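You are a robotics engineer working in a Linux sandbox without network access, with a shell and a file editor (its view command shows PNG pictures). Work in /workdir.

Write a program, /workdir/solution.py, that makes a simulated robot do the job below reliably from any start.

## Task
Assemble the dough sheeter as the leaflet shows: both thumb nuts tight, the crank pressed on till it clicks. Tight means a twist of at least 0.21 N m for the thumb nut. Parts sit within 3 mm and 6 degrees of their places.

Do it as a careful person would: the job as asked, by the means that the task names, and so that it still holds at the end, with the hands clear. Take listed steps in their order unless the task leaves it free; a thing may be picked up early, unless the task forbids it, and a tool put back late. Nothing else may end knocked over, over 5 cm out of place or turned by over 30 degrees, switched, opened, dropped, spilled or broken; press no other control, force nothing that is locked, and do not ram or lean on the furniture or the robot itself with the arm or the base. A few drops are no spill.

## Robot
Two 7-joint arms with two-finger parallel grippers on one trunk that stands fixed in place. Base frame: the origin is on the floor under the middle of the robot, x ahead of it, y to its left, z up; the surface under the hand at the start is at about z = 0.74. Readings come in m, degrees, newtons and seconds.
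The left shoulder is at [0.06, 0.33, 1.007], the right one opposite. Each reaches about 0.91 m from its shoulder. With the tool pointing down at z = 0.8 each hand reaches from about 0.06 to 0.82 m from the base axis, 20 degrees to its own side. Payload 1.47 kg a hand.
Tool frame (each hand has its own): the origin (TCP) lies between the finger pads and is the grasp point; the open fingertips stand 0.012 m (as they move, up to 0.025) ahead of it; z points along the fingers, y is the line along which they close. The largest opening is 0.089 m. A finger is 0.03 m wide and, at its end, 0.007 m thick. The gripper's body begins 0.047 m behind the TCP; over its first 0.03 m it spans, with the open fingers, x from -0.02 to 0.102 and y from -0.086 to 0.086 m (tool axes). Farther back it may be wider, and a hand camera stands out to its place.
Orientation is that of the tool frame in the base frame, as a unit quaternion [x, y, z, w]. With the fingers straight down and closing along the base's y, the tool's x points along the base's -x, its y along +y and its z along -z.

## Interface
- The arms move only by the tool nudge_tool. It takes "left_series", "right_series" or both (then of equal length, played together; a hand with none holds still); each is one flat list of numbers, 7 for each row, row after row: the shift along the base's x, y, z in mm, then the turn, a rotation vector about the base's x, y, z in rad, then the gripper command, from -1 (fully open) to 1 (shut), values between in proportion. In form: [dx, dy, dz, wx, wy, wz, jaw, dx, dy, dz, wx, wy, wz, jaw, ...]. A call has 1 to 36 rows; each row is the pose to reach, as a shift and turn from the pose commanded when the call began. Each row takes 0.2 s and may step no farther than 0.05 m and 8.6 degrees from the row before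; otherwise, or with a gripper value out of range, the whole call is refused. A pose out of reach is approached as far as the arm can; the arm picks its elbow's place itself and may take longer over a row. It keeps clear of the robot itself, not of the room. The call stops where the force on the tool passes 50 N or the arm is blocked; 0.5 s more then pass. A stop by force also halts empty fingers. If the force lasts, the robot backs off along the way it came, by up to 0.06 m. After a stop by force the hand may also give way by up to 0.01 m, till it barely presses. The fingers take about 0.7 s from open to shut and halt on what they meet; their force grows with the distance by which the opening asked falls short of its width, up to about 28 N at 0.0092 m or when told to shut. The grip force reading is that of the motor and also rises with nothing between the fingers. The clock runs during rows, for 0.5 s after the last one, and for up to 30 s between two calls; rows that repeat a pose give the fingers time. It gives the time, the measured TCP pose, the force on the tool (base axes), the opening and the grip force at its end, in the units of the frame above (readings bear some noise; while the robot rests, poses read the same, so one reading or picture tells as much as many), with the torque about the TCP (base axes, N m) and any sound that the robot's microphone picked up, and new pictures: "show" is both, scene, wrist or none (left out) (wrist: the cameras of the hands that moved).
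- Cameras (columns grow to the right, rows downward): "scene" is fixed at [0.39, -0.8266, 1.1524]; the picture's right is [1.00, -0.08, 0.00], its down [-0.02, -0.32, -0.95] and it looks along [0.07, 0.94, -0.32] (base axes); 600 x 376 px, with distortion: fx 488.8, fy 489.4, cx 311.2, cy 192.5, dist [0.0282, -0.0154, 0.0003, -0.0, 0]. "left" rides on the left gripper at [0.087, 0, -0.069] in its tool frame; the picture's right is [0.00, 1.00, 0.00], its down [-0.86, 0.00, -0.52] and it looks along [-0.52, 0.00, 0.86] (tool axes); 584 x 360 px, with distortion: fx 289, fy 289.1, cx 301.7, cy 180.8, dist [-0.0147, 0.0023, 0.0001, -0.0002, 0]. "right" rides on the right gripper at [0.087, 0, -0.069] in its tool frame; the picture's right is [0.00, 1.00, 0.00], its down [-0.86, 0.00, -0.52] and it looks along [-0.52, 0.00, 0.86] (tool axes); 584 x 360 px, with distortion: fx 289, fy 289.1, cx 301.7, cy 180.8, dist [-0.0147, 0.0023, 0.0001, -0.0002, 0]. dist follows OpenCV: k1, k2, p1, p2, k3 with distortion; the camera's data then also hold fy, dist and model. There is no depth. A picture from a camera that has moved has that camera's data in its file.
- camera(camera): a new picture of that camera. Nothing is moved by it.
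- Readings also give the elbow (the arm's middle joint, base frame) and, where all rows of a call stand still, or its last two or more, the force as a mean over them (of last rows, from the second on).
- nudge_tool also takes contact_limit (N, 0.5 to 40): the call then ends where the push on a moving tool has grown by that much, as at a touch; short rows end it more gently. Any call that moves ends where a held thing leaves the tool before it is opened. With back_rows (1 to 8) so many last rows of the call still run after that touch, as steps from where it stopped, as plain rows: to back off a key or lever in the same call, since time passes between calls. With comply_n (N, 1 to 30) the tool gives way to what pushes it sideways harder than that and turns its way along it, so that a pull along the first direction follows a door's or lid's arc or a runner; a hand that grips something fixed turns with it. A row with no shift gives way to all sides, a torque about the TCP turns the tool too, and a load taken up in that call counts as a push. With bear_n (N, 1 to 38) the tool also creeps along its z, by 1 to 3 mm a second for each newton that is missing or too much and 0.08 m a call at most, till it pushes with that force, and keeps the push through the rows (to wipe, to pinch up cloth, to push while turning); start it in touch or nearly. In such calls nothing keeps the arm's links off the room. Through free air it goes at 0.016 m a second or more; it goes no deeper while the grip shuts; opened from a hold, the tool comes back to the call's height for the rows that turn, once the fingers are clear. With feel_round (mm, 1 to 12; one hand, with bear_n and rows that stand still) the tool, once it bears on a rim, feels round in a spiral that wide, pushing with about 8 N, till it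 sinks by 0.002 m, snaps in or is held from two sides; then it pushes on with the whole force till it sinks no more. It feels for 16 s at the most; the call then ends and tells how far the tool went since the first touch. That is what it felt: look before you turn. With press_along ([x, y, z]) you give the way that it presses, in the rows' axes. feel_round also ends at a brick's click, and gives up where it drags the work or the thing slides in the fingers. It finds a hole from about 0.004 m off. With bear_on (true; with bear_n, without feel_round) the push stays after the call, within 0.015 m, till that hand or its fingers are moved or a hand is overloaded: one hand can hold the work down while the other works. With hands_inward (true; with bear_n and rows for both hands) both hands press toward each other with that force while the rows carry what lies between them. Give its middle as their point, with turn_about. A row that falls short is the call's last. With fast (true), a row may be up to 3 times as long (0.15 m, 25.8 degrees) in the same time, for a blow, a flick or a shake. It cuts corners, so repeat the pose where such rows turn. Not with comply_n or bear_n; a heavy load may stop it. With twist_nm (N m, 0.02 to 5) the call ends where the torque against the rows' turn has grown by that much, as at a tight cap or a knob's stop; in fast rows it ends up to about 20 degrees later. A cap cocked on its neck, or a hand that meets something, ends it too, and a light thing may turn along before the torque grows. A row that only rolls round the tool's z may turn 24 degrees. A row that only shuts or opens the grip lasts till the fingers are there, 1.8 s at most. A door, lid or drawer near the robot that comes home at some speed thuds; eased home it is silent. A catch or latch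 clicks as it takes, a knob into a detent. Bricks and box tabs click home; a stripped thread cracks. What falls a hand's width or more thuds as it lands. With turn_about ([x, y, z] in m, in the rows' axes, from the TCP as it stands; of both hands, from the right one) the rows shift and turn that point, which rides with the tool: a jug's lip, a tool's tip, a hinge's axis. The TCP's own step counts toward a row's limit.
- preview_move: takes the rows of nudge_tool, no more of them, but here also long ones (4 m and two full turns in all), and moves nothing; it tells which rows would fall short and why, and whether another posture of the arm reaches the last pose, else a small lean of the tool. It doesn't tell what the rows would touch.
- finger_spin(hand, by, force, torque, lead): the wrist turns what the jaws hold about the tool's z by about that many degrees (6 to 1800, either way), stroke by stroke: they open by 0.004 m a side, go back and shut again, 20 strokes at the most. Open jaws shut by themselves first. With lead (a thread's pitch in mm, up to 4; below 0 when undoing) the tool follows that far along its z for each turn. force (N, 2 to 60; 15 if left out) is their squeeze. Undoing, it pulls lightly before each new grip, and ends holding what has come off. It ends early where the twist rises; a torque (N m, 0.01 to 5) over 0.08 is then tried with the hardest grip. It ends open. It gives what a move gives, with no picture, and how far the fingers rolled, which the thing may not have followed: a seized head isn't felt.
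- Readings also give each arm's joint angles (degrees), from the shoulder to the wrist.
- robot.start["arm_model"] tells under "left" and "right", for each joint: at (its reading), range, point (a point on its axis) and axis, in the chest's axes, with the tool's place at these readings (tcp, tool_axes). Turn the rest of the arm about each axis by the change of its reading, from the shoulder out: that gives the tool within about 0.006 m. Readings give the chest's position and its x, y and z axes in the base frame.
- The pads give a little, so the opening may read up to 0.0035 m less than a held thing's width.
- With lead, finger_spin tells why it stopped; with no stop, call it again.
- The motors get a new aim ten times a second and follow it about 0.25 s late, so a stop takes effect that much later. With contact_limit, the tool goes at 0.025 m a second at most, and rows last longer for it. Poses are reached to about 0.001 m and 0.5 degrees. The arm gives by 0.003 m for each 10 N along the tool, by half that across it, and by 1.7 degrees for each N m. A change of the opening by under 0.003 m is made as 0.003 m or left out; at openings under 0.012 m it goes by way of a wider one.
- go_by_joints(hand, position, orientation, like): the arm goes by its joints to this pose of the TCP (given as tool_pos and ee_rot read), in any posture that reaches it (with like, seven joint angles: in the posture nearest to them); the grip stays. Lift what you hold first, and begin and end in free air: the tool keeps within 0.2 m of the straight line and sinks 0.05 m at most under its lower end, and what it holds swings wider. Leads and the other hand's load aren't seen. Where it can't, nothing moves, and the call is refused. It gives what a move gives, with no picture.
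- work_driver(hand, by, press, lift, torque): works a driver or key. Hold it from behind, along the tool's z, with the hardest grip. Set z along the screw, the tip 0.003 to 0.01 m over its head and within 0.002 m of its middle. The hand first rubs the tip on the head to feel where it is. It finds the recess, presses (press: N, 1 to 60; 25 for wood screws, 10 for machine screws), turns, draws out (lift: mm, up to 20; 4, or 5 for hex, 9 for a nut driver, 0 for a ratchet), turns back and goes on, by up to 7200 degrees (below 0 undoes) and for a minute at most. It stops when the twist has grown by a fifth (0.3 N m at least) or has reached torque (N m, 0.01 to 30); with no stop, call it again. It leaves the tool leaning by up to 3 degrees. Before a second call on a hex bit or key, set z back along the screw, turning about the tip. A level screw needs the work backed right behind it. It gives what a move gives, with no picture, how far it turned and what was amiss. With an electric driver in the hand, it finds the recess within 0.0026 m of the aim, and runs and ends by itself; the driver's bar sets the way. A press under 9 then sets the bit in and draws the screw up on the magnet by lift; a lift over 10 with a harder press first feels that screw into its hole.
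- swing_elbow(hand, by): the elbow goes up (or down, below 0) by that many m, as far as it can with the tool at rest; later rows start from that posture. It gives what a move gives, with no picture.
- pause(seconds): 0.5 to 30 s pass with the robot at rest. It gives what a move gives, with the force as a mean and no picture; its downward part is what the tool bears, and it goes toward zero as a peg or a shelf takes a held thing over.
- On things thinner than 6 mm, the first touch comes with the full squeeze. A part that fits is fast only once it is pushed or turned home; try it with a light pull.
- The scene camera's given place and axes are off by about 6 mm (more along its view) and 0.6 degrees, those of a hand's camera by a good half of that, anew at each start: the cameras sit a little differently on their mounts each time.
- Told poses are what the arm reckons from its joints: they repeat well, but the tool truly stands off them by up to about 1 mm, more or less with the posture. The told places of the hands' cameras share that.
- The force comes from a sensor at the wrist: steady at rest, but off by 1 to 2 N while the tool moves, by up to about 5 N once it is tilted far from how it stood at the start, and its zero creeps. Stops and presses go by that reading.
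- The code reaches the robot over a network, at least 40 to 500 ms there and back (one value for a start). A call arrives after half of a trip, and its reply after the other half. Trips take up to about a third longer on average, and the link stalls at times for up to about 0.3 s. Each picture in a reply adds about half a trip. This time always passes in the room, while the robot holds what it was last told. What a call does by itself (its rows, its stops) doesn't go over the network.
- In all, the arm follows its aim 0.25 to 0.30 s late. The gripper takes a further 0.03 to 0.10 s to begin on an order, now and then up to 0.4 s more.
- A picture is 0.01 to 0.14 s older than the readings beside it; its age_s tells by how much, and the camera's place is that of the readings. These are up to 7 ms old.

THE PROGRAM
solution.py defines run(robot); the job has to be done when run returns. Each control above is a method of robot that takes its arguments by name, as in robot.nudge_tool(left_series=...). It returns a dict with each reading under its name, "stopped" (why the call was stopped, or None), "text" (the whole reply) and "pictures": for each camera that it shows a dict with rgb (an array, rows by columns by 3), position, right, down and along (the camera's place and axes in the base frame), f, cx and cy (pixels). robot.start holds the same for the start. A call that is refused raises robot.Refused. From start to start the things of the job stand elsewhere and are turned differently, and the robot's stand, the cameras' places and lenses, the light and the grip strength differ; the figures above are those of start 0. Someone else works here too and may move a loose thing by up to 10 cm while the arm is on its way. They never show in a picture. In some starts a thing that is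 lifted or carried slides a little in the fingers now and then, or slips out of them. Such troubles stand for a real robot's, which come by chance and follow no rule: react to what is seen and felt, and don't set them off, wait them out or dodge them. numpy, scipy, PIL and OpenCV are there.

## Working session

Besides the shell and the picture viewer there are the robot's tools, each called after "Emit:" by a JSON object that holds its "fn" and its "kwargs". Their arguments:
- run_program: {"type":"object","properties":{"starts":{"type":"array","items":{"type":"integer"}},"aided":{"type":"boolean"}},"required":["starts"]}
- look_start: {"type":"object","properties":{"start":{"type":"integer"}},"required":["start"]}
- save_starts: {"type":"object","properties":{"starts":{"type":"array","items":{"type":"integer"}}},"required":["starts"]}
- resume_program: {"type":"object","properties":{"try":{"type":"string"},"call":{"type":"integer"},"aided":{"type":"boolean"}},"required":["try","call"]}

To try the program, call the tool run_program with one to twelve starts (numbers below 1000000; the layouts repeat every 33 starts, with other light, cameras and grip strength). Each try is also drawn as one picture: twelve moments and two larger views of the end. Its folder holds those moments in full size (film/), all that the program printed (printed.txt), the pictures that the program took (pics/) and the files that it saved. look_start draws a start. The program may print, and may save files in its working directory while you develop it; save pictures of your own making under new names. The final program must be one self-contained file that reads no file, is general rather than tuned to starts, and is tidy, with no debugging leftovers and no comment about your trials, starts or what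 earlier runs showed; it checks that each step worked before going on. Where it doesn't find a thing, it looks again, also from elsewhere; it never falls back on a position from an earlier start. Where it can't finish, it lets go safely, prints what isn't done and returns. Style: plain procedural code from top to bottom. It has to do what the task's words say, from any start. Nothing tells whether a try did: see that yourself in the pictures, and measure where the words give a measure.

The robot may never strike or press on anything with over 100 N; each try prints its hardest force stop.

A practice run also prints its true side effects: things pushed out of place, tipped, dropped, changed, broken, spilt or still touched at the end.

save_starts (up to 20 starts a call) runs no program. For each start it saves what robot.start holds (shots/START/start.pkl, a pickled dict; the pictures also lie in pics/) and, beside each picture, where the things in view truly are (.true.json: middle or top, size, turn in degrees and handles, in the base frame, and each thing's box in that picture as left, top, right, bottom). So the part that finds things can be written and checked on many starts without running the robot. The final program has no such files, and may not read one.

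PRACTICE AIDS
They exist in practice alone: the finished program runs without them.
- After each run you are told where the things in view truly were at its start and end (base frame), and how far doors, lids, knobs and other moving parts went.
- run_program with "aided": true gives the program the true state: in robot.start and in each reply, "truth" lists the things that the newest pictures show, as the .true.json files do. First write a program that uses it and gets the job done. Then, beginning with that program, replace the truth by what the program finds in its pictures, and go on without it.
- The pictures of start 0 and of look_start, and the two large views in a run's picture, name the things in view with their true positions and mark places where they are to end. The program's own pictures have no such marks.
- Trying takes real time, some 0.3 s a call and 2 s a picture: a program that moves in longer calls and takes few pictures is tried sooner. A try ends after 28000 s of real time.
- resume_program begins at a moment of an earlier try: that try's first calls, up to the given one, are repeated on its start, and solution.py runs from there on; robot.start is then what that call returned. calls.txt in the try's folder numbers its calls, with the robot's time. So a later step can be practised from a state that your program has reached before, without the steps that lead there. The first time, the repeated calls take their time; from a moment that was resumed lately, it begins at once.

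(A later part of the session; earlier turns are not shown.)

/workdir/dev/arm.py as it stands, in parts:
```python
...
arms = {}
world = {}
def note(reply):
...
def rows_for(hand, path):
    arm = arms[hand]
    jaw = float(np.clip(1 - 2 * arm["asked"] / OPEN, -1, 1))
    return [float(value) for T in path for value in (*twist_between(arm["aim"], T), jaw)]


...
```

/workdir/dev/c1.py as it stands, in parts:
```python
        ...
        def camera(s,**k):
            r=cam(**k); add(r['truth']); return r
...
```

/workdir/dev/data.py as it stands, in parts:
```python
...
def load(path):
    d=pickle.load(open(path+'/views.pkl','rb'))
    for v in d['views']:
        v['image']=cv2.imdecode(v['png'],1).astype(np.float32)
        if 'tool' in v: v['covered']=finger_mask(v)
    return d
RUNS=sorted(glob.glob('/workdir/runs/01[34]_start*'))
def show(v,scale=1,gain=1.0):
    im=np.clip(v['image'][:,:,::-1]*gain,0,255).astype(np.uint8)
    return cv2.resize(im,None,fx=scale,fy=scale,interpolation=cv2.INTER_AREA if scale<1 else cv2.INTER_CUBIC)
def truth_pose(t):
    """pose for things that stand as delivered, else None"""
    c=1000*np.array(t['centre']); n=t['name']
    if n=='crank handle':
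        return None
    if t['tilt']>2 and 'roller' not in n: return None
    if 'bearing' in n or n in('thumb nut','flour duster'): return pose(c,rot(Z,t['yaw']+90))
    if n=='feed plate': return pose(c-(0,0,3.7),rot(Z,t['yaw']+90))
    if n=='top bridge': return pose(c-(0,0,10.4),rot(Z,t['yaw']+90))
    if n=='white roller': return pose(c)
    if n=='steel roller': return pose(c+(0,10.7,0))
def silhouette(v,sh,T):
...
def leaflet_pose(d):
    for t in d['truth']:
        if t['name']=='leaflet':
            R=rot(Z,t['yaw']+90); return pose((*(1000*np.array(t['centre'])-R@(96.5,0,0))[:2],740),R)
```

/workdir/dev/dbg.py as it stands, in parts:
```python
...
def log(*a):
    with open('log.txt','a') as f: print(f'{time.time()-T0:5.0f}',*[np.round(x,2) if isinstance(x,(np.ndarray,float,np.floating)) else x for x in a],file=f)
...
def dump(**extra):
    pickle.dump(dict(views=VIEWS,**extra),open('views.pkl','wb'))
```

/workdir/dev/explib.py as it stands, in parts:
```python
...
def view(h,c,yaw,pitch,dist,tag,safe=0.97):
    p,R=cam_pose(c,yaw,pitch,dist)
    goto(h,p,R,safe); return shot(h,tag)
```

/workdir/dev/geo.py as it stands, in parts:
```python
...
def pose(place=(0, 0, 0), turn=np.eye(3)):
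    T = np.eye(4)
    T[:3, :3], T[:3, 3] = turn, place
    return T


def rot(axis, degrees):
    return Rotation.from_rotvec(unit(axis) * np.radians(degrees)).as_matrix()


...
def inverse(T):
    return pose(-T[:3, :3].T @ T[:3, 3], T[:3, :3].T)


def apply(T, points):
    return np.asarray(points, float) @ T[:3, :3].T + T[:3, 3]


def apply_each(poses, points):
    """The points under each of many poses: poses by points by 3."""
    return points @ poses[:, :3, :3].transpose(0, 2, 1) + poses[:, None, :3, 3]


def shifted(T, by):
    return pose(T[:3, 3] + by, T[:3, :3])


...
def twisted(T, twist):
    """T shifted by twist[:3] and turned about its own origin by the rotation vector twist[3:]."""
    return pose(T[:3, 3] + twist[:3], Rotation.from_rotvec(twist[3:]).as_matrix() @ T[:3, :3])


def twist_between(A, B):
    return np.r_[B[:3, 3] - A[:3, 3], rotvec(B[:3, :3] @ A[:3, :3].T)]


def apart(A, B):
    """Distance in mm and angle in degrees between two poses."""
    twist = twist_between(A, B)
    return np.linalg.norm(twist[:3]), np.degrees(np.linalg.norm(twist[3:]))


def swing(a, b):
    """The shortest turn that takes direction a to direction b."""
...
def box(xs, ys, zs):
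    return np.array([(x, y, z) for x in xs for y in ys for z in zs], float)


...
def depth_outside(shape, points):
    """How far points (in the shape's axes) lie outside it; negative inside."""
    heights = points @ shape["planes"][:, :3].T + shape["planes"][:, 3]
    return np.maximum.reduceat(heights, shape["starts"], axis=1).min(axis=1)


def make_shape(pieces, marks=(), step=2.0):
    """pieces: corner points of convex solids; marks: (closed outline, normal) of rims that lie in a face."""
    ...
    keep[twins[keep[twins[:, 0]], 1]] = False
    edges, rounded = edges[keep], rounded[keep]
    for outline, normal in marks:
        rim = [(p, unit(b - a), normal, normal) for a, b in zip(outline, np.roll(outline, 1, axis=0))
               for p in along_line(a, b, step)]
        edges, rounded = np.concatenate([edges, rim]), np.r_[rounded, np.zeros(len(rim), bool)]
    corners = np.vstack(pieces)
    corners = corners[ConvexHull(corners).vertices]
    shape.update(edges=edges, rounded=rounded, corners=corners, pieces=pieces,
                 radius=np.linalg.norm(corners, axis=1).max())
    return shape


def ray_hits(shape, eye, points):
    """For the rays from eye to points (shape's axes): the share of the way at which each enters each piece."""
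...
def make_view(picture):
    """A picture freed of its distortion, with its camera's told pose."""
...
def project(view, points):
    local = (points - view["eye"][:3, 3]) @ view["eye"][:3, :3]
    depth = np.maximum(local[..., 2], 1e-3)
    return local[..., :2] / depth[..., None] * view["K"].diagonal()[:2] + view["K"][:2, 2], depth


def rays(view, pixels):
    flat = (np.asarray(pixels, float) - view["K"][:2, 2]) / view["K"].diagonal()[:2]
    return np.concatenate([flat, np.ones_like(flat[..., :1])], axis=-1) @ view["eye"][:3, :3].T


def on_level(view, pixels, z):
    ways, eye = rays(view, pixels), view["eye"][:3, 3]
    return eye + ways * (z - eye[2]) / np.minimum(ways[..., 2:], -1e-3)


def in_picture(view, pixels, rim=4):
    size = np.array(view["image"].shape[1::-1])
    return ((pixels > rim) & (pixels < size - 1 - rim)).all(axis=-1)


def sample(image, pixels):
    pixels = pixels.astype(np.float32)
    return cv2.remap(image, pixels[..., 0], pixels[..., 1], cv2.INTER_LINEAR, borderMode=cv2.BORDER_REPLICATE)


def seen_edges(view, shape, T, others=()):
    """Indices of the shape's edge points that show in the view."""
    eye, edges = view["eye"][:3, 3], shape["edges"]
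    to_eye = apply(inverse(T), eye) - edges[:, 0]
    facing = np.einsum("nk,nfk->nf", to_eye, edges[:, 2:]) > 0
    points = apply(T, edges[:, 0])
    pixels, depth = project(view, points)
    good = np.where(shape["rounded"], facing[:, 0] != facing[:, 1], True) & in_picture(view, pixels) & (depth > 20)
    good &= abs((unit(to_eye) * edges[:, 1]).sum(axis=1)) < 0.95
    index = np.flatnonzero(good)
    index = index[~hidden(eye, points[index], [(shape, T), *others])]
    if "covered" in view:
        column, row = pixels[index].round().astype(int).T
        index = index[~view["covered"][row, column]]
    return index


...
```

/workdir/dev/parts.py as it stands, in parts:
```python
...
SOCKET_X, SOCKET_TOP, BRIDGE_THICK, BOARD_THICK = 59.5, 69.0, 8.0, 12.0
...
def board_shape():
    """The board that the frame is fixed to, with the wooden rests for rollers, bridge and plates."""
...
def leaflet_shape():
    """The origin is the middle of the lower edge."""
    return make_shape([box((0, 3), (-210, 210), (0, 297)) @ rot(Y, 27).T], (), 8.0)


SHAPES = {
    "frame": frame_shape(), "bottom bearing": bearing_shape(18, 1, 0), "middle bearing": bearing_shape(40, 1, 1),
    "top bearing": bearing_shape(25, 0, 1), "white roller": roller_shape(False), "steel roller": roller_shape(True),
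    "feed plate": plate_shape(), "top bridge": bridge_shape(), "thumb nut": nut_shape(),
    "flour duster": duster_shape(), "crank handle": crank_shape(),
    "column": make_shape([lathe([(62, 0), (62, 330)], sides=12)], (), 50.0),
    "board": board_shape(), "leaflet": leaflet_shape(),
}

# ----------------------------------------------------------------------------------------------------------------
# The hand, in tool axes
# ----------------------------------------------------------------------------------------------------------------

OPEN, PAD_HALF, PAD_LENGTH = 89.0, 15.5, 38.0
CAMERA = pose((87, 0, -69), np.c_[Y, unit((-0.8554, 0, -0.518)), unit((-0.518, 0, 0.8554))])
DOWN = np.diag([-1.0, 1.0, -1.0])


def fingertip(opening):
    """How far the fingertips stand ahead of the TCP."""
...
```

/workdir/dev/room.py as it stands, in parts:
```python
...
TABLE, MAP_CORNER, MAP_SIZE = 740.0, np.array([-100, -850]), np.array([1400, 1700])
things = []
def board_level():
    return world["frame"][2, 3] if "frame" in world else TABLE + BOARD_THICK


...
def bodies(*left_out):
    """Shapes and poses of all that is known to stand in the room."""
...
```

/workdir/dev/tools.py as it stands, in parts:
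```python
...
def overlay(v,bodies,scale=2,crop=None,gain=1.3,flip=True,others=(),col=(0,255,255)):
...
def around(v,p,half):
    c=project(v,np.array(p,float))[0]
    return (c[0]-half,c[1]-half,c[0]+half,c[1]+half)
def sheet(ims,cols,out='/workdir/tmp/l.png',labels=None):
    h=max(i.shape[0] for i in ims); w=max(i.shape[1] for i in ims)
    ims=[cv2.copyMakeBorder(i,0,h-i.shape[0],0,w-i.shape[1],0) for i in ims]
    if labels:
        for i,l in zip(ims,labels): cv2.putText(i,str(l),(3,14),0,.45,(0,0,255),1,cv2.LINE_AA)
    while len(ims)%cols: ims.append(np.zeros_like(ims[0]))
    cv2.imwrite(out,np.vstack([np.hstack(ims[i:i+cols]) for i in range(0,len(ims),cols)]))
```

View /workdir/tmp/l.png

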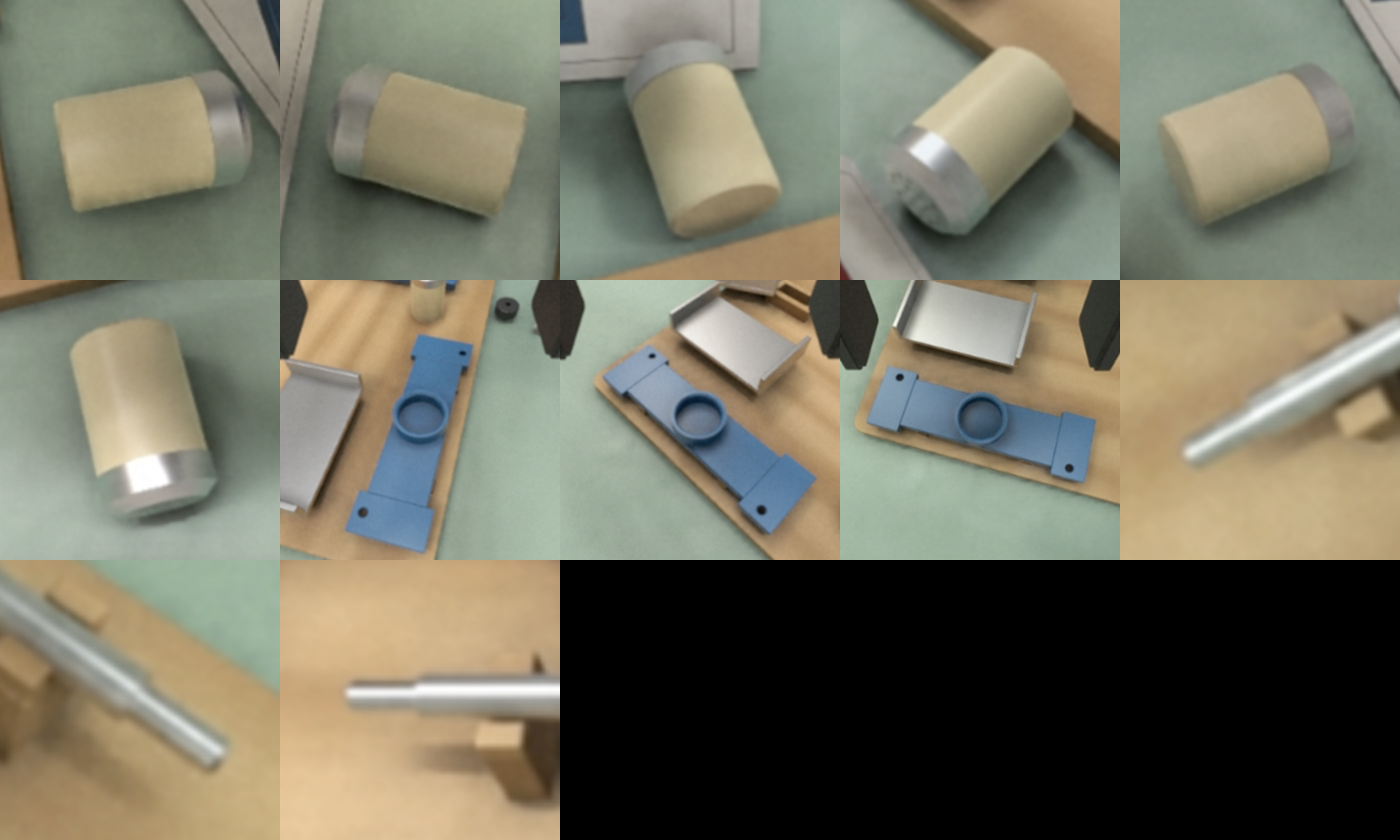

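```bash
cd /workdir/dev; python3 - <<'E'
import re
s=open('parts.py').read()
s=s.replace('''    return make_shape([box((0, 3), (-210, 210), (0, 297)) @ rot(Y, 27).T], (), 8.0)''','''    sheet = box((0, 3), (-210, 210), (0, 297)) @ rot(Y, 27).T
    return make_shape([sheet + (0, 0, 1.4), box((3, 193), (-210, 210), (0, 2))], (), 8.0)''')
s=s.replace('''"board": board_shape(), "leaflet": leaflet_shape(),
}
''','''"board": board_shape(), "leaflet": leaflet_shape(),
}
# The colours of each shape's pieces; the last one goes for the rest.
PAINT = {
    "frame": ["blue"], "bottom bearing": ["brass"], "middle bearing": ["white"], "top bearing": ["dark"],
    "white roller": ["white", "steel"], "steel roller": ["steel"], "feed plate": ["steel"], "top bridge": ["blue"],
    "thumb nut": ["dark"], "flour duster": ["flour", "steel"], "crank handle": ["steel", "steel", "red"],
    "column": ["white"], "board": ["wood"], "leaflet": ["print"],
}
# The directions that can point down when a part lies on a flat top.
RESTS = {name: [-Z] for name in SHAPES} | {name: [-Z, Z, X, -X, Y, -Y] for name in SHAPES if "bearing" in name} | {
    "thumb nut": [-Z, Z, X], "flour duster": [-Z, Z, X], "crank handle": [X, -X]}
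''')
open('parts.py','w').write(s)
E
cat > see.py <<'E'
from room import *

# ----------------------------------------------------------------------------------------------------------------
# Finding things in pictures, by their colours and edges
# ----------------------------------------------------------------------------------------------------------------

# Colours are told against the board's wood, as coolness, greenness and brightness: (share, middle, spread).
COLOUR_AXES = np.array([[-0.52, -0.33, 0.85], [-0.85, 1.37, -0.52], [0, 1, 0]], np.float32).T
COLOURS = {
    "wood": [(0.85, (0, 0, 0.02), (0.037, 0.015, 0.14)), (0.15, (-0.03, -0.014, -0.4), (0.08, 0.025, 0.35))],
    "green": [(0.85, (0.38, 0.175, 0.16), (0.025, 0.022, 0.16)), (0.15, (0.34, 0.18, -0.25), (0.045, 0.032, 0.3))],
    "blue": [(0.5, (0.97, 0.26, -0.36), (0.07, 0.05, 0.3)), (0.4, (0.74, 0.12, -0.35), (0.12, 0.06, 0.4)),
             (0.1, (1.17, 0.41, -0.93), (0.12, 0.09, 0.35))],
    "brass": [(0.4, (-1.17, 0.37, -0.83), (0.35, 0.14, 0.3)), (0.35, (-0.61, 0.22, -0.38), (0.14, 0.07, 0.3)),
              (0.25, (-0.3, 0.17, 0.1), (0.18, 0.07, 0.4))],
    "dark": [(0.5, (0.4, 0.01, -0.8), (0.04, 0.025, 0.27)), (0.4, (0.16, -0.01, -1.4), (0.13, 0.045, 0.37)),
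             (0.1, (0.37, 0.08, -1.3), (0.07, 0.07, 0.4))],
    "white": [(0.4, (0.37, 0.01, 0.4), (0.03, 0.015, 0.15)), (0.3, (0.3, 0.01, -0.05), (0.05, 0.025, 0.2)),
              (0.3, (0.2, 0.01, -0.3), (0.1, 0.035, 0.3))],
    "steel": [(0.4, (0.4, 0, 0.3), (0.03, 0.018, 0.25)), (0.25, (0.36, 0.03, -0.02), (0.025, 0.025, 0.13)),
              (0.15, (0.1, -0.01, -0.3), (0.11, 0.025, 0.2)), (0.2, (0.33, 0.05, -0.28), (0.06, 0.055, 0.3))],
    "flour": [(0.6, (0.02, 0.042, -0.24), (0.05, 0.023, 0.18)), (0.4, (0.15, 0.065, 0.1), (0.05, 0.03, 0.25))],
    "red": [(1.0, (-0.3, -0.8, -1.0), (0.2, 0.22, 0.35))],
    "print": [(0.7, (0.35, 0.0, 0.2), (0.05, 0.03, 0.3)), (0.3, (0.55, 0.08, -0.4), (0.25, 0.1, 0.5))],
}
TABLE_FRONT, SAMPLES = -228.0, 72
DIRECTIONS = np.array([(np.sqrt(1 - z * z) * np.cos(2.39996 * k), np.sqrt(1 - z * z) * np.sin(2.39996 * k), z)
                       for k, z in enumerate(np.linspace(-0.997, 0.997, 300))], np.float32)
chance = np.random.default_rng(0)


def read_colours(view):
    """Adds to a view how well each pixel fits each colour."""
    features = np.log(view["image"] + 4) @ COLOUR_AXES
    wood, some = world.get(("wood", view["hand"]), np.array([-0.41, 0.02, 4.9])), features[::3, ::3].reshape(-1, 3)
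    for radius in (0.14, 0.1, 0.07):
        near = (np.hypot(some[:, 0] - wood[0], 2.5 * (some[:, 1] - wood[1])) < radius) & (some[:, 2] > 4.2)
        wood = np.median(some[near], axis=0) if near.sum() > 800 else wood
    world["wood", view["hand"]] = wood
    features = cv2.split(features - wood.astype(np.float32))
    view["likeness"] = {
        colour: sum(np.float32(share / np.prod(widths)) * (1 + sum(
            ((f - np.float32(m)) / np.float32(w)) ** 2 for f, m, w in zip(features, middle, widths)) / 12) ** -7.5
            for share, middle, widths in blobs) for colour, blobs in COLOURS.items()}


def read_edges(view):
    """Adds to a view maps of its edges by their direction, widely and narrowly blurred."""
    gx, gy = (cv2.Sobel(view["image"], cv2.CV_32F, k, 1 - k, scale=0.125) for k in (1, 0))
    xx, yy, xy = (gx * gx).sum(axis=2), (gy * gy).sum(axis=2), (gx * gy).sum(axis=2)
    slope, angle = np.sqrt((xx + yy + np.hypot(xx - yy, 2 * xy)) / 2), np.arctan2(2 * xy, xx - yy) / 2
    across, pixels = np.dstack([np.cos(angle), np.sin(angle)]), all_pixels(view)
    peak = (slope >= sample(slope, pixels + across)) & (slope >= sample(slope, pixels - across))
    strength = peak * slope ** 2 / (slope ** 2 + (2 + 0.03 * view["image"].mean(axis=2)) ** 2)
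    layers = [strength * np.sin(angle - np.float32(k * np.pi / 8)) ** 6 for k in range(8)]
    view["lines"] = [np.array([np.clip(cv2.GaussianBlur(layer, (0, 0), blur) * (620 * blur), 0, 255)
                               for layer in layers]).astype(np.uint8) for blur in (2.8, 1.1)]


def all_pixels(view):
    return np.dstack(np.meshgrid(*(np.arange(n, dtype=np.float32) for n in view["image"].shape[1::-1])))


def paint_of(name, piece):
    return PAINT[name][min(piece, len(PAINT[name]) - 1)]


def scene(view, known):
    """A view with what the known bodies make of it: their depth, and how well each pixel does without a new thing."""
    if "lines" not in view:
        read_colours(view)
        read_edges(view)
    pixels, likeness = all_pixels(view), view["likeness"]
    depth, expected = np.full(pixels.shape[:2], 3000, np.float32), np.zeros(pixels.shape[:2], np.float32)
    for shape, T in known:
        back = inverse(T)
        eye = apply(back, view["eye"][:3, 3])
        for k, (piece, planes) in enumerate(zip(shape["pieces"], np.split(shape["planes"], shape["starts"][1:]))):
            corners, z = project(view, apply(T, piece))
            low, high = (np.clip(v, 0, pixels.shape[1::-1]).astype(int)
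                         for v in (corners.min(axis=0), corners.max(axis=0) + 2))
            cells = np.s_[low[1]:high[1], low[0]:high[0]]
            if z.max() > 20 and (high > low).all():
                ways = rays(view, pixels[cells]).reshape(-1, 3) @ T[:3, :3]
                hit = ray_hits({"planes": planes, "starts": [0]}, eye, eye + ways).reshape(depth[cells].shape)
                nearer = hit < depth[cells]
                depth[cells][nearer] = hit[nearer]
                expected[cells][nearer] = likeness[paint_of(shape["name"], k)][cells][nearer]
    blind = view["covered"].copy()
    if "frame" in world:
        blind |= apply(inverse(world["frame"]), on_level(view, pixels, TABLE))[..., 0] < TABLE_FRONT
    otherwise = (0.5 * (likeness["wood"] + likeness["green"]) + 0.03 * sum(likeness.values()) + 0.2
                 + 3 * cv2.dilate(expected, np.ones((2, 2))))
    return view | {"depth": np.where(view["covered"], 0, depth), "blind": blind, "otherwise": otherwise}


def evidence(seen, colour):
    """For each pixel of a scene, from -1 to 1: does it show something new in this colour?"""
    if colour not in seen:
        odds = np.log((seen["likeness"][colour] + 0.01) / seen["otherwise"])
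        seen[colour] = np.where(seen["blind"], 0, np.tanh(odds / 2.5))
    return seen[colour]


@functools.cache
def templates(name):
    """For each direction of view: points on the shape's visible faces and edges, and the area and length of these."""
    shape, colours, draw = SHAPES[name], sorted(set(PAINT[name])), np.random.default_rng(0)
    centre, edges, rows = middle_of(name), shape["edges"], []
    for way in DIRECTIONS:
        eye, side = centre + way * max(300, 2.5 * shape["radius"]), swing(Z, way)
        outline = (shape["corners"] - centre) @ side[:, :2]
        low, size = 1.1 * outline.min(axis=0), 1.1 * np.ptp(outline, axis=0)
        aims = centre + (low + size * (np.arange(400)[:, None] * (0.7548777, 0.5698403) % 1)) @ side[:, :2].T
        shares = ray_hits(shape, eye, aims)
        hits = np.flatnonzero(np.isfinite(shares.min(axis=1)))
        faces = np.resize(hits, SAMPLES)
        facing = np.einsum("nk,nfk->nf", eye - edges[:, 0], edges[:, 2:]) > 0
        index = np.flatnonzero(np.where(shape["rounded"], facing[:, 0] != facing[:, 1], True))
        index = index[ray_hits(shape, eye, edges[index, 0]).min(axis=1) >= 1]
        worth = np.linalg.norm(np.cross(edges[index, 1], way), axis=1)
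        worth *= np.where(facing[index, 0] != facing[index, 1], 1, 0.6)
        rims = index[np.searchsorted(np.cumsum(worth), (np.arange(SAMPLES) + draw.random()) / SAMPLES * worth.sum())]
        rows.append((np.vstack([eye + (aims[faces] - eye) * shares[faces].min(axis=1)[:, None], edges[rims, 0],
                                edges[rims, 0] + edges[rims, 1]]),
                     [colours.index(paint_of(name, k)) for k in shares[faces].argmin(axis=1)],
                     size.prod() * len(hits) / 400, worth.sum() * shape["step"]))
    points, paints, areas, lengths = (np.array(column) for column in zip(*rows))
    return points.astype(np.float32), paints, areas, lengths, colours


def middle_of(name):
    corners = SHAPES[name]["corners"]
    return (corners.min(axis=0) + corners.max(axis=0)) / 2


def judge(name, poses, scenes, sharp=1):
    """How well a shape at each pose explains the scenes, and the most that it could earn with what is in sight."""
    points, paints, areas, lengths, colours = templates(name)
    earned, possible = np.zeros(len(poses)), np.zeros(len(poses))
    for seen in scenes:
        local = (inverse(seen["eye"]) @ poses).astype(np.float32)
        way = -np.einsum("nij,ni->nj", local[:, :3, :3], local[:, :3, :3] @ middle_of(name) + local[:, :3, 3])
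        k = (way.astype(np.float32) @ DIRECTIONS.T).argmax(axis=1)
        x, y, z = (local[:, :3, :3] @ points[k].transpose(0, 2, 1) + local[:, :3, 3:]).transpose(1, 0, 2)
        K, (height, width) = seen["K"].astype(np.float32), seen["depth"].shape
        u, v = (a / np.maximum(z, 1) * K[i, i] + (K[i, 2] + 0.5) for i, a in enumerate((x, y)))
        faces, rims, tips = (np.s_[:, n * SAMPLES:(n + 1) * SAMPLES] for n in range(3))
        turn = np.rint(np.arctan2(v[tips] - v[rims], u[tips] - u[rims]) * (8 / np.pi)).astype(np.int32) % 8
        u, v, z = (a[:, :2 * SAMPLES] for a in (u, v, z))
        cell = np.clip(v, 0, height - 1).astype(np.int32) * width + np.clip(u, 0, width - 1).astype(np.int32)
        shown = (u > 2) & (u < width - 2) & (v > 2) & (v < height - 2) & (z < seen["depth"].ravel()[cell] + 5)
        colour = sum(evidence(seen, c).ravel()[cell[faces]] * (paints[k] == n) for n, c in enumerate(colours))
        line = seen["lines"][sharp].ravel()[turn * (width * height) + cell[rims]] / np.float32(255)
        nearness = np.sqrt(300 / np.maximum(z[:, 0], 100)) / SAMPLES
        area, length = nearness * areas[k] / 7, nearness * lengths[k]
        earned += area * (colour * shown[faces]).sum(axis=1) + length * ((line - 0.25) * shown[rims]).sum(axis=1)
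        possible += (area * (shown[faces] & ~seen["blind"].ravel()[cell[faces]]).sum(axis=1)
                     + 0.75 * length * shown[rims].sum(axis=1))
    return earned, possible


def ground(points):
    """The height of the table, the board or the frame's foot under the points."""
    if "frame" not in world:
        return np.full(points.shape[:-1], TABLE + BOARD_THICK + 3)
    x, y, _ = np.moveaxis(apply(inverse(world["frame"]), points), -1, 0)
    return board_level() + np.where((abs(x + 25) > 152) | (abs(y) > 417), -BOARD_THICK,
                                    np.where((abs(x) < 81) & (abs(y) < 104), 13.8, 0))


def settled(name, poses, flat):
    """The poses, with the flat ones put down on the ground and the others kept from sinking into it."""
    corners = SHAPES[name]["corners"]
    corners = apply_each(poses, corners[::1 + len(corners) // 40])
    gap = (corners[..., 2] - ground(corners)).min(axis=1)
    poses = poses.copy()
    poses[:, 2, 3] -= np.where(flat, gap, np.minimum(gap + 2, 0))
    return poses


def jiggled(poses, centre, twists):
    turns = Rotation.from_rotvec(twists[:, 3:]).as_matrix() @ poses[:, :3, :3]
    moved = poses.copy()
    moved[:, :3, :3] = turns
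    moved[:, :3, 3] += twists[:, :3] + (poses[:, :3, :3] - turns) @ centre
    return moved


def climb(name, poses, flat, scenes, stages):
    """Improves many guesses at once by small random changes, keeping fewer of them from stage to stage."""
    centre, size = middle_of(name), min(SHAPES[name]["radius"], 70)
    for count, step, sharp in stages:
        merit = judge(name, poses, scenes, sharp)[0]
        order = np.argsort(-merit * np.where(flat, 1.03, 1))
        order = order[np.argsort(np.where(flat[order], np.cumsum(flat[order]), np.cumsum(~flat[order])))][:count]
        poses, flat, merit = poses[order], flat[order], merit[order]
        tries = max(3, 240 // len(poses))
        for _ in range(4):
            level = np.repeat(flat, tries)
            twists = chance.normal(size=(len(level), 6)) * (chance.random((len(level), 6)) < 0.6) * step
            twists[:, 3:] *= 1.5 / size
            twists[level, 3:5] = 0
            new = settled(name, jiggled(np.repeat(poses, tries, axis=0), centre, twists), level)
            gains = judge(name, new, scenes, sharp)[0].reshape(-1, tries)
            better = gains.max(axis=1) > merit
            poses[better] = new[(np.arange(len(poses)) * tries + gains.argmax(axis=1))[better]]
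            merit = np.maximum(merit, gains.max(axis=1))
    return poses, flat, merit


def guesses(name, seed, count):
    """Poses round a point: lying flat on one of the shape's sides, or leaning any way."""
    rests = np.array([swing(down, -Z) for down in RESTS[name]])[chance.integers(len(RESTS[name]), size=count)]
    flat = (np.arange(count) % 2 == 0) | (name in ("frame", "leaflet"))
    lean = chance.normal(size=(count, 3)) * (~flat * chance.choice((0.02, 0.2, 0.5), count))[:, None]
    turns = (Rotation.from_rotvec(np.outer(chance.random(count) * 2 * np.pi, Z))
             * Rotation.from_rotvec(lean)).as_matrix() @ rests
    key = SHAPES[name]["pieces"][-1].mean(axis=0) if name == "crank handle" else middle_of(name)
    poses = np.tile(np.eye(4), (count, 1, 1))
    poses[:, :3, :3] = turns
    poses[:, :3, 3] = seed - turns @ key + chance.normal(size=(count, 3)) * (*[SHAPES[name]["radius"] / 7] * 2, 4)
    return settled(name, poses, flat), flat


def search(name, seed, scenes, thorough=False):
    """The best pose for a shape near a point, what it earns, and which share that is of what it could."""
    size = np.sqrt(SHAPES[name]["radius"] / 25)
    stages = [(90, 4 * size, 0), (40, 2.5 * size, 0), (20, 1.5, 0), (12, 1, 1)]
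    poses, flat, merit = climb(name, *guesses(name, seed, 4000 if thorough else 1500), scenes,
                               [(240, 4 * size, 0), (160, 2.5, 0)] + stages[1:] if thorough else stages)
    best = [np.where(flat == kind, merit, -1e6).argmax() for kind in np.unique(flat)]
    turned = [pose(middle_of(name) - R @ middle_of(name), R) for R in TURNS[name]]
    poses, flat = np.array([poses[k] @ T for k in best for T in turned]), np.repeat(flat[best], len(turned))
    poses, flat, merit = climb(name, settled(name, poses, flat), flat, scenes,
                               [(len(poses), 2, 0), (len(poses), 1, 1), (8, 0.6, 1), (4, 0.3, 1)])
    k = (merit * np.where(flat, 1.03, 1)).argmax()
    earned, possible = judge(name, poses[k:k + 1], scenes)
    return {"name": name, "pose": poses[k], "flat": flat[k], "merit": earned[0], "share": earned[0] / (possible[0] + 30)}


TURNS = {name: [np.eye(3)] for name in SHAPES} | {
    name: [np.eye(3), rot(X, 180)] for name in ("bottom bearing", "top bearing", "thumb nut", "flour duster")} | {
    "steel roller": [np.eye(3), rot(Z, 180)]}


def seeds(name, scenes, middle, reach, heights):
    """Points in a square at which the scenes agree that there is a patch in the shape's colour, the clearest first."""
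    size = {"crank handle": 16, "frame": 130, "leaflet": 130}.get(name, min(np.ptp(SHAPES[name]["corners"], axis=0)[:2]))
    colours = PAINT[name][-1:] if name == "crank handle" else set(PAINT[name])
    x, y = (np.arange(middle[k] - reach[k], middle[k] + reach[k], 4.0) for k in (0, 1))
    grid = np.stack(np.meshgrid(x, y, [0.0], indexing="ij"), axis=-1)[:, :, 0]
    grid[..., 2] = ground(grid)
    layers = []
    for height in heights:
        total, count = np.zeros(grid.shape[:2], np.float32), np.zeros(grid.shape[:2], np.float32)
        for seen in scenes:
            pixels, depth = project(seen, grid + Z * height)
            shown = in_picture(seen, pixels) & (depth < sample(seen["depth"], pixels))
            value = sample(np.max([evidence(seen, colour) for colour in colours], axis=0).astype(np.float32), pixels)
            total, count = total + shown * value, count + shown * abs(value)
        layers.append(cv2.GaussianBlur(total / (count + 0.7), (0, 0), size / 14))
    best, height = np.max(layers, axis=0), np.array(heights)[np.argmax(layers, axis=0)]
    peaks = (best > 0.05) & (best == cv2.dilate(best, np.ones((2 * int(size / 5) + 1,) * 2)))
    return (grid + Z * height[..., None])[peaks][np.argsort(-best[peaks])]
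E
python3 - <<'E'
s=open('/workdir/dev/geo.py').read()
s=s.replace("corners=corners, pieces=pieces,\n","corners=corners, pieces=pieces, step=step,\n")
open('/workdir/dev/geo.py','w').write(s)
s=open('/workdir/dev/parts.py').read()
s=s.replace("# The colours of each shape's","SHAPES = {name: shape | {\"name\": name} for name, shape in SHAPES.items()}\n# The colours of each shape's")
open('/workdir/dev/parts.py','w').write(s)
E
cat >> data.py <<'E'
def reset(d,frame=True):
    import arm
    world.clear(); things.clear(); arms.clear()
    for h,s in (('left',1),('right',-1)): arms[h]={'points':np.array([[60.,330*s,1007]])}
    if frame:
        Fs=[v['bodies'][0][1] for v in d['views'] if v['tag']=='cal']
        world['frame']=twisted(Fs[0],twist_between(Fs[0],Fs[-1])/2)
        if leaflet_pose(d) is not None: world['leaflet']=leaflet_pose(d)
E
cat > t1.py <<'E'
from data import *
from see import *
import time
d=load(RUNS[4]); reset(d); ims=[]
for i in (5,11,12):
    v=d['views'][i]; t=time.time(); s=scene(v,bodies()); t1=time.time(); scene(v,bodies()); print(t1-t,time.time()-t1)
    ims.append(show(v,.7))
    for cs in (('brass','dark','white'),('red','flour','steel')):
        ims.append(cv2.resize(np.dstack([np.clip(evidence(s,c)*200+55,0,255) for c in cs[::-1]]).astype(np.uint8),None,fx=.7,fy=.7,interpolation=cv2.INTER_AREA))
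    ims.append(cv2.resize(np.dstack([s['lines'][1][k] for k in (0,3,5)]),None,fx=.7,fy=.7,interpolation=cv2.INTER_AREA))
sheet(ims,4)
for n in SHAPES:
    t=time.time(); templates(n); print(n,round(time.time()-t,1),end='; ')
E
python3 t1.py
```

```text
0.27458977699279785 0.05721855163574219
0.28800249099731445 0.073760986328125
0.2732260227203369 0.06171917915344238
frame 1.0; bottom bearing 0.3; middle bearing 0.3; top bearing 0.3; white roller 0.2; steel roller 0.2; feed plate 0.2; top bridge 0.2; thumb nut 0.1; flour duster 0.2; crank handle 0.2; column 0.1; board 0.4; leaflet 0.1; 
```

View /workdir/tmp/l.png

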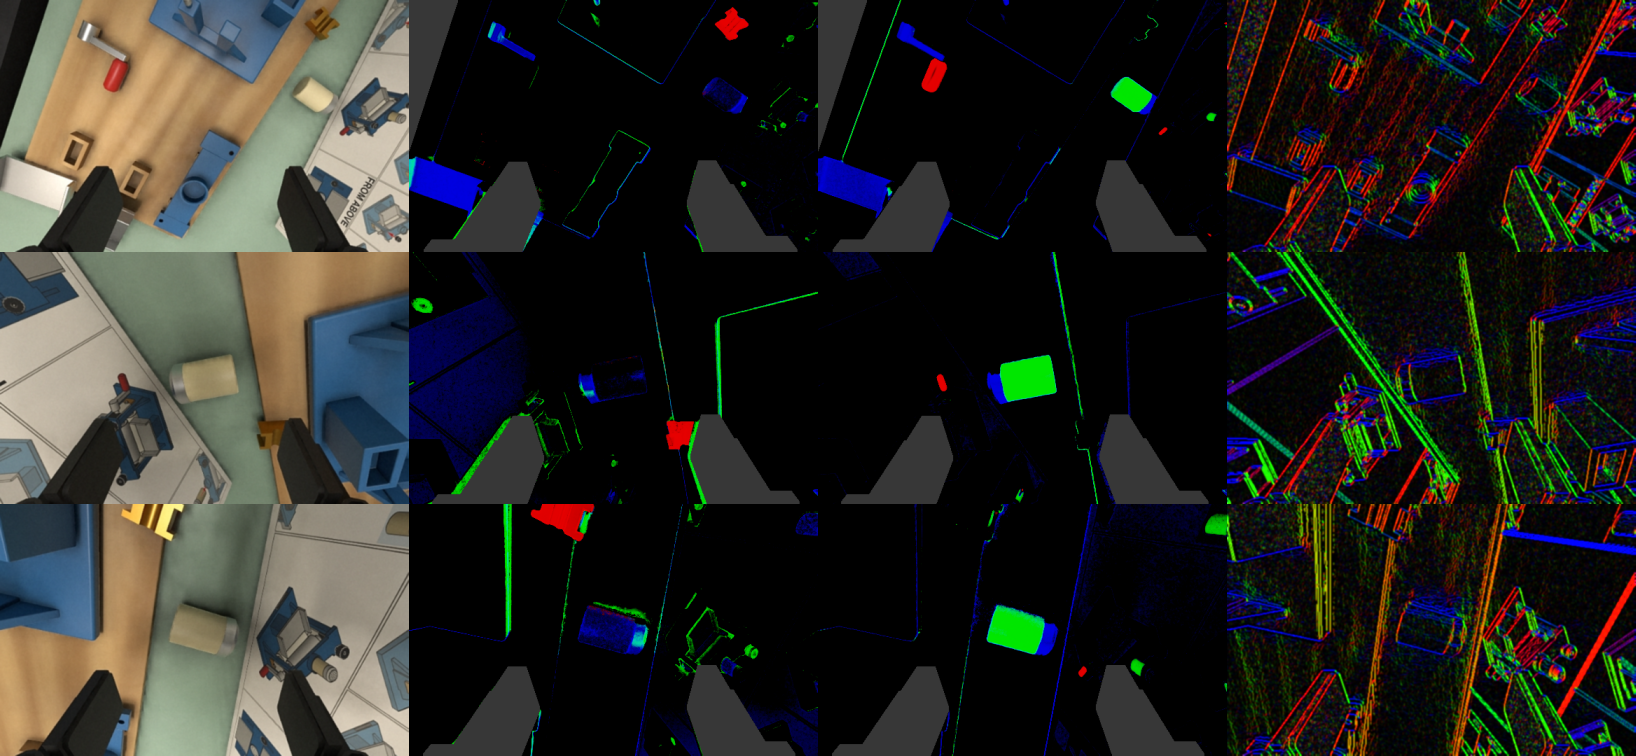

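```bash
cd /workdir/dev; python3 - <<'E'
s=open('arm.py').read()
s=s.replace('''    arm = arms[hand]
    view = make_view(world["robot"].camera(camera=hand)["pictures"][hand])
''','''    """A picture from the hand's camera, once the arm has come to rest."""
    arm = arms[hand]
    for _ in range(4):
        before, reply = arm["tool"], note(world["robot"].camera(camera=hand))
        if np.all(np.array(apart(before, arm["tool"])) < (0.3, 0.08)):
            break
    view = make_view(reply["pictures"][hand])
''')
open('arm.py','w').write(s)
s=open('data.py').read()
s=s.replace("        if 'tool' in v: v['covered']","        if 'tool' in v: v['tool']=v['told']@inverse(CAMERA); v['covered']")
open('data.py','w').write(s)
E
cat >> see.py <<'E'


def showing(scenes, point, most=4):
    """The scenes that show a point best."""
    def clearness(seen):
        pixels, depth = project(seen, point + box((-10, 10), (-10, 10), (0, 10))[None])
        return (in_picture(seen, pixels) & (depth < sample(seen["depth"], pixels) + 10)).mean() / depth.mean()
    return sorted([seen for seen in scenes if clearness(seen) > 0], key=clearness, reverse=True)[:most]


def overlap(a, b):
    return max((depth_outside(SHAPES[p["name"]], apply(inverse(p["pose"]) @ q["pose"], SHAPES[q["name"]]["edges"][:, 0]))
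                < 2).mean() for p, q in ((a, b), (b, a)))


def find(views, names, middle, reach, heights=(12, 25)):
    """Looks for parts in a square round a point, the big ones first, and adds those it finds to the things."""
    names, found = list(names), []
    for big in (True, False):
        wanted = sorted({name for name in names if (SHAPES[name]["radius"] > 50) == big})
        scenes = [scene(view, bodies()) for view in views] if wanted else []
        finds = [search(name, seed, showing(scenes, seed)) for name in wanted
                 for seed in seeds(name, scenes, middle, reach, heights)[:names.count(name) + 3]]
        for thing in sorted(finds, key=lambda f: -f["merit"] * f["share"]):
            if thing["name"] in names and thing["share"] > 0.3 and all(overlap(thing, f) < 0.15 for f in found):
                names.remove(thing["name"])
                found.append(thing | {"state": "loose"})
                things.append(found[-1])
    return found
E
cat >> data.py <<'E'
KIT=["bottom bearing"]*2+["middle bearing"]*2+["top bearing"]*2+["white roller","steel roller","top bridge","flour duster","crank handle"]+["feed plate","thumb nut"]*2
def compare(d,th):
    from see import middle_of
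    c=apply(th['pose'],middle_of(th['name']))
    ts=[t for t in d['truth'] if t['name']==th['name']]
    if not ts: return None,99,99
    t=min(ts,key=lambda t:np.linalg.norm(1000*np.array(t['centre'])-c))
    tilt=np.degrees(np.arccos(np.clip(th['pose'][2,2],-1,1)))
    if th['name']=='middle bearing': tilt=min(tilt,180-tilt); e=tilt-min(t['tilt'],180-t['tilt'])
    elif 'roller' in th['name']: e=np.degrees(np.arccos(abs(th['pose'][1,1]) if 'white' in th['name'] else th['pose'][1,1]))
    else: e=tilt-t['tilt']
    return t,np.linalg.norm(1000*np.array(t['centre'])-c),e
E
cat > t2.py <<'E'
from data import *
from see import *
import time,sys,os
from multiprocessing import Pool
def one(r):
    d=load(r); reset(d); t0=time.time(); out=[]
    if 'leaflet' not in world: world['leaflet']=shifted(world['frame'],(240,-50,-12))
    vs=[v for v in d['views'] if v['tag'] in('survey','cal')]
    f=find(vs,KIT,apply(world['frame'],(-10,0,0)),(230,520))
    out.append(f"{r[-2:]} {time.time()-t0:.0f}s found {len(f)} min share {min(t['share'] for t in f):.2f}")
    for th in f:
        t,e,a=compare(d,th)
        if e>3.5 or abs(a)>6: out.append(f"    {th['name']} at {(th['pose'][:3,3]-world['frame'][:3,3]).round()} err {e:.1f} {a:.0f} tilt {t and t['tilt']} share {th['share']:.2f} merit {th['merit']:.0f}")
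    pickle.dump(f,open(f'../tmp/found{r[-2:]}.pkl','wb'))
    return '\n'.join(out)
if __name__=='__main__':
    with Pool(2) as p:
        for o in p.imap(one,[r for r in RUNS if len(sys.argv)<2 or r[-2:] in sys.argv[1:]]): print(o,flush=True)
E
export OMP_NUM_THREADS=1 OPENBLAS_NUM_THREADS=1; python3 t2.py
```

```text
36 13s found 13 min share 0.46
55 14s found 15 min share 0.43
    steel roller at [ 89. 281.  27.] err 23.7 180 tilt 90 share 0.50 merit 2184
33 11s found 15 min share 0.40
39 12s found 15 min share 0.40
40 11s found 15 min share 0.47
    top bridge at [  92. -307.    0.] err 9.8 0 tilt 0 share 0.69 merit 4214
42 12s found 14 min share 0.43
43 9s found 15 min share 0.37
    white roller at [ 19. 281.  30.] err 4.9 0 tilt 90 share 0.67 merit 2853
    steel roller at [ 89. 282.  28.] err 3.7 0 tilt 90 share 0.49 merit 2250
    crank handle at [-151. -152.   14.] err 3.2 -7 tilt 90 share 0.37 merit 910
    middle bearing at [-179.  285.   24.] err 5.3 1 tilt 0 share 0.51 merit 718
    bottom bearing at [-178.  343.   12.] err 4.0 3 tilt 0 share 0.51 merit 334
    thumb nut at [-166.   32.    8.] err 2.3 6 tilt 0 share 0.45 merit 354
    thumb nut at [-224.   86.   -1.] err 5.1 -1 tilt 180 share 0.49 merit 317
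46 11s found 14 min share 0.45
49 11s found 15 min share 0.30
    steel roller at [-121. -408.   34.] err 717.0 22 tilt 90 share 0.30 merit 1225
    thumb nut at [  31. -142.    7.] err 1.4 6 tilt 0 share 0.51 merit 397
54 11s found 14 min share 0.45
57 11s found 14 min share 0.47
    top bridge at [  93. -300.    0.] err 7.8 0 tilt 0 share 0.67 merit 4140
    thumb nut at [-191.  134.   -3.] err 3.7 -1 tilt 25 share 0.64 merit 442
61 11s found 15 min share 0.42
63 12s found 15 min share 0.41
    steel roller at [ 89. 282.  26.] err 3.7 0 tilt 90 share 0.56 merit 2109
64 11s found 13 min share 0.43
```

```bash
cd /workdir/dev; cat > t3.py <<'E'
from data import *
from see import *
ims=[];l=[]
for r in RUNS:
    f=pickle.load(open(f'../tmp/found{r[-2:]}.pkl','rb')); d=None
    d=load(r); reset(d)
    got=[compare(d,th)[0] for th in f if compare(d,th)[1]<12]
    vs=[v for v in d['views'] if v['tag'] in('survey','cal')]
    seen=set()
    for t in d['truth']:
        if t['name'] in KIT and t not in got:
            c=1000*np.array(t['centre']); print(r[-2:],t['name'],(c-world['frame'][:3,3]).round(),t['tilt'])
            ok=[v for v in vs if in_picture(v,project(v,c)[0])]
            ok.sort(key=lambda v:np.linalg.norm(v['eye'][:3,3]-c))
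            for v in ok[:3]: ims.append(overlay(v,[],scale=1,crop=around(v,c,75),gain=1,flip=False)); l.append(r[-2:]+t['name'][:9])
sheet(ims,10,labels=l)
E
python3 t3.py
```

```text
36 steel roller [ 89. 268.  27.] 90
36 flour duster [  61. -149.   28.] 0
55 steel roller [ 89. 268.  27.] 90
40 middle bearing [-128.  214.   20.] 0
42 thumb nut [-190. -297.    1.] 54
46 steel roller [ 89. 267.  27.] 90
49 steel roller [ 88. 268.  27.] 90
54 steel roller [ 88. 268.  27.] 90
57 steel roller [ 88. 268.  27.] 90
64 steel roller [ 89. 270.  27.] 90
64 flour duster [-57. 179.  28.] 0
```

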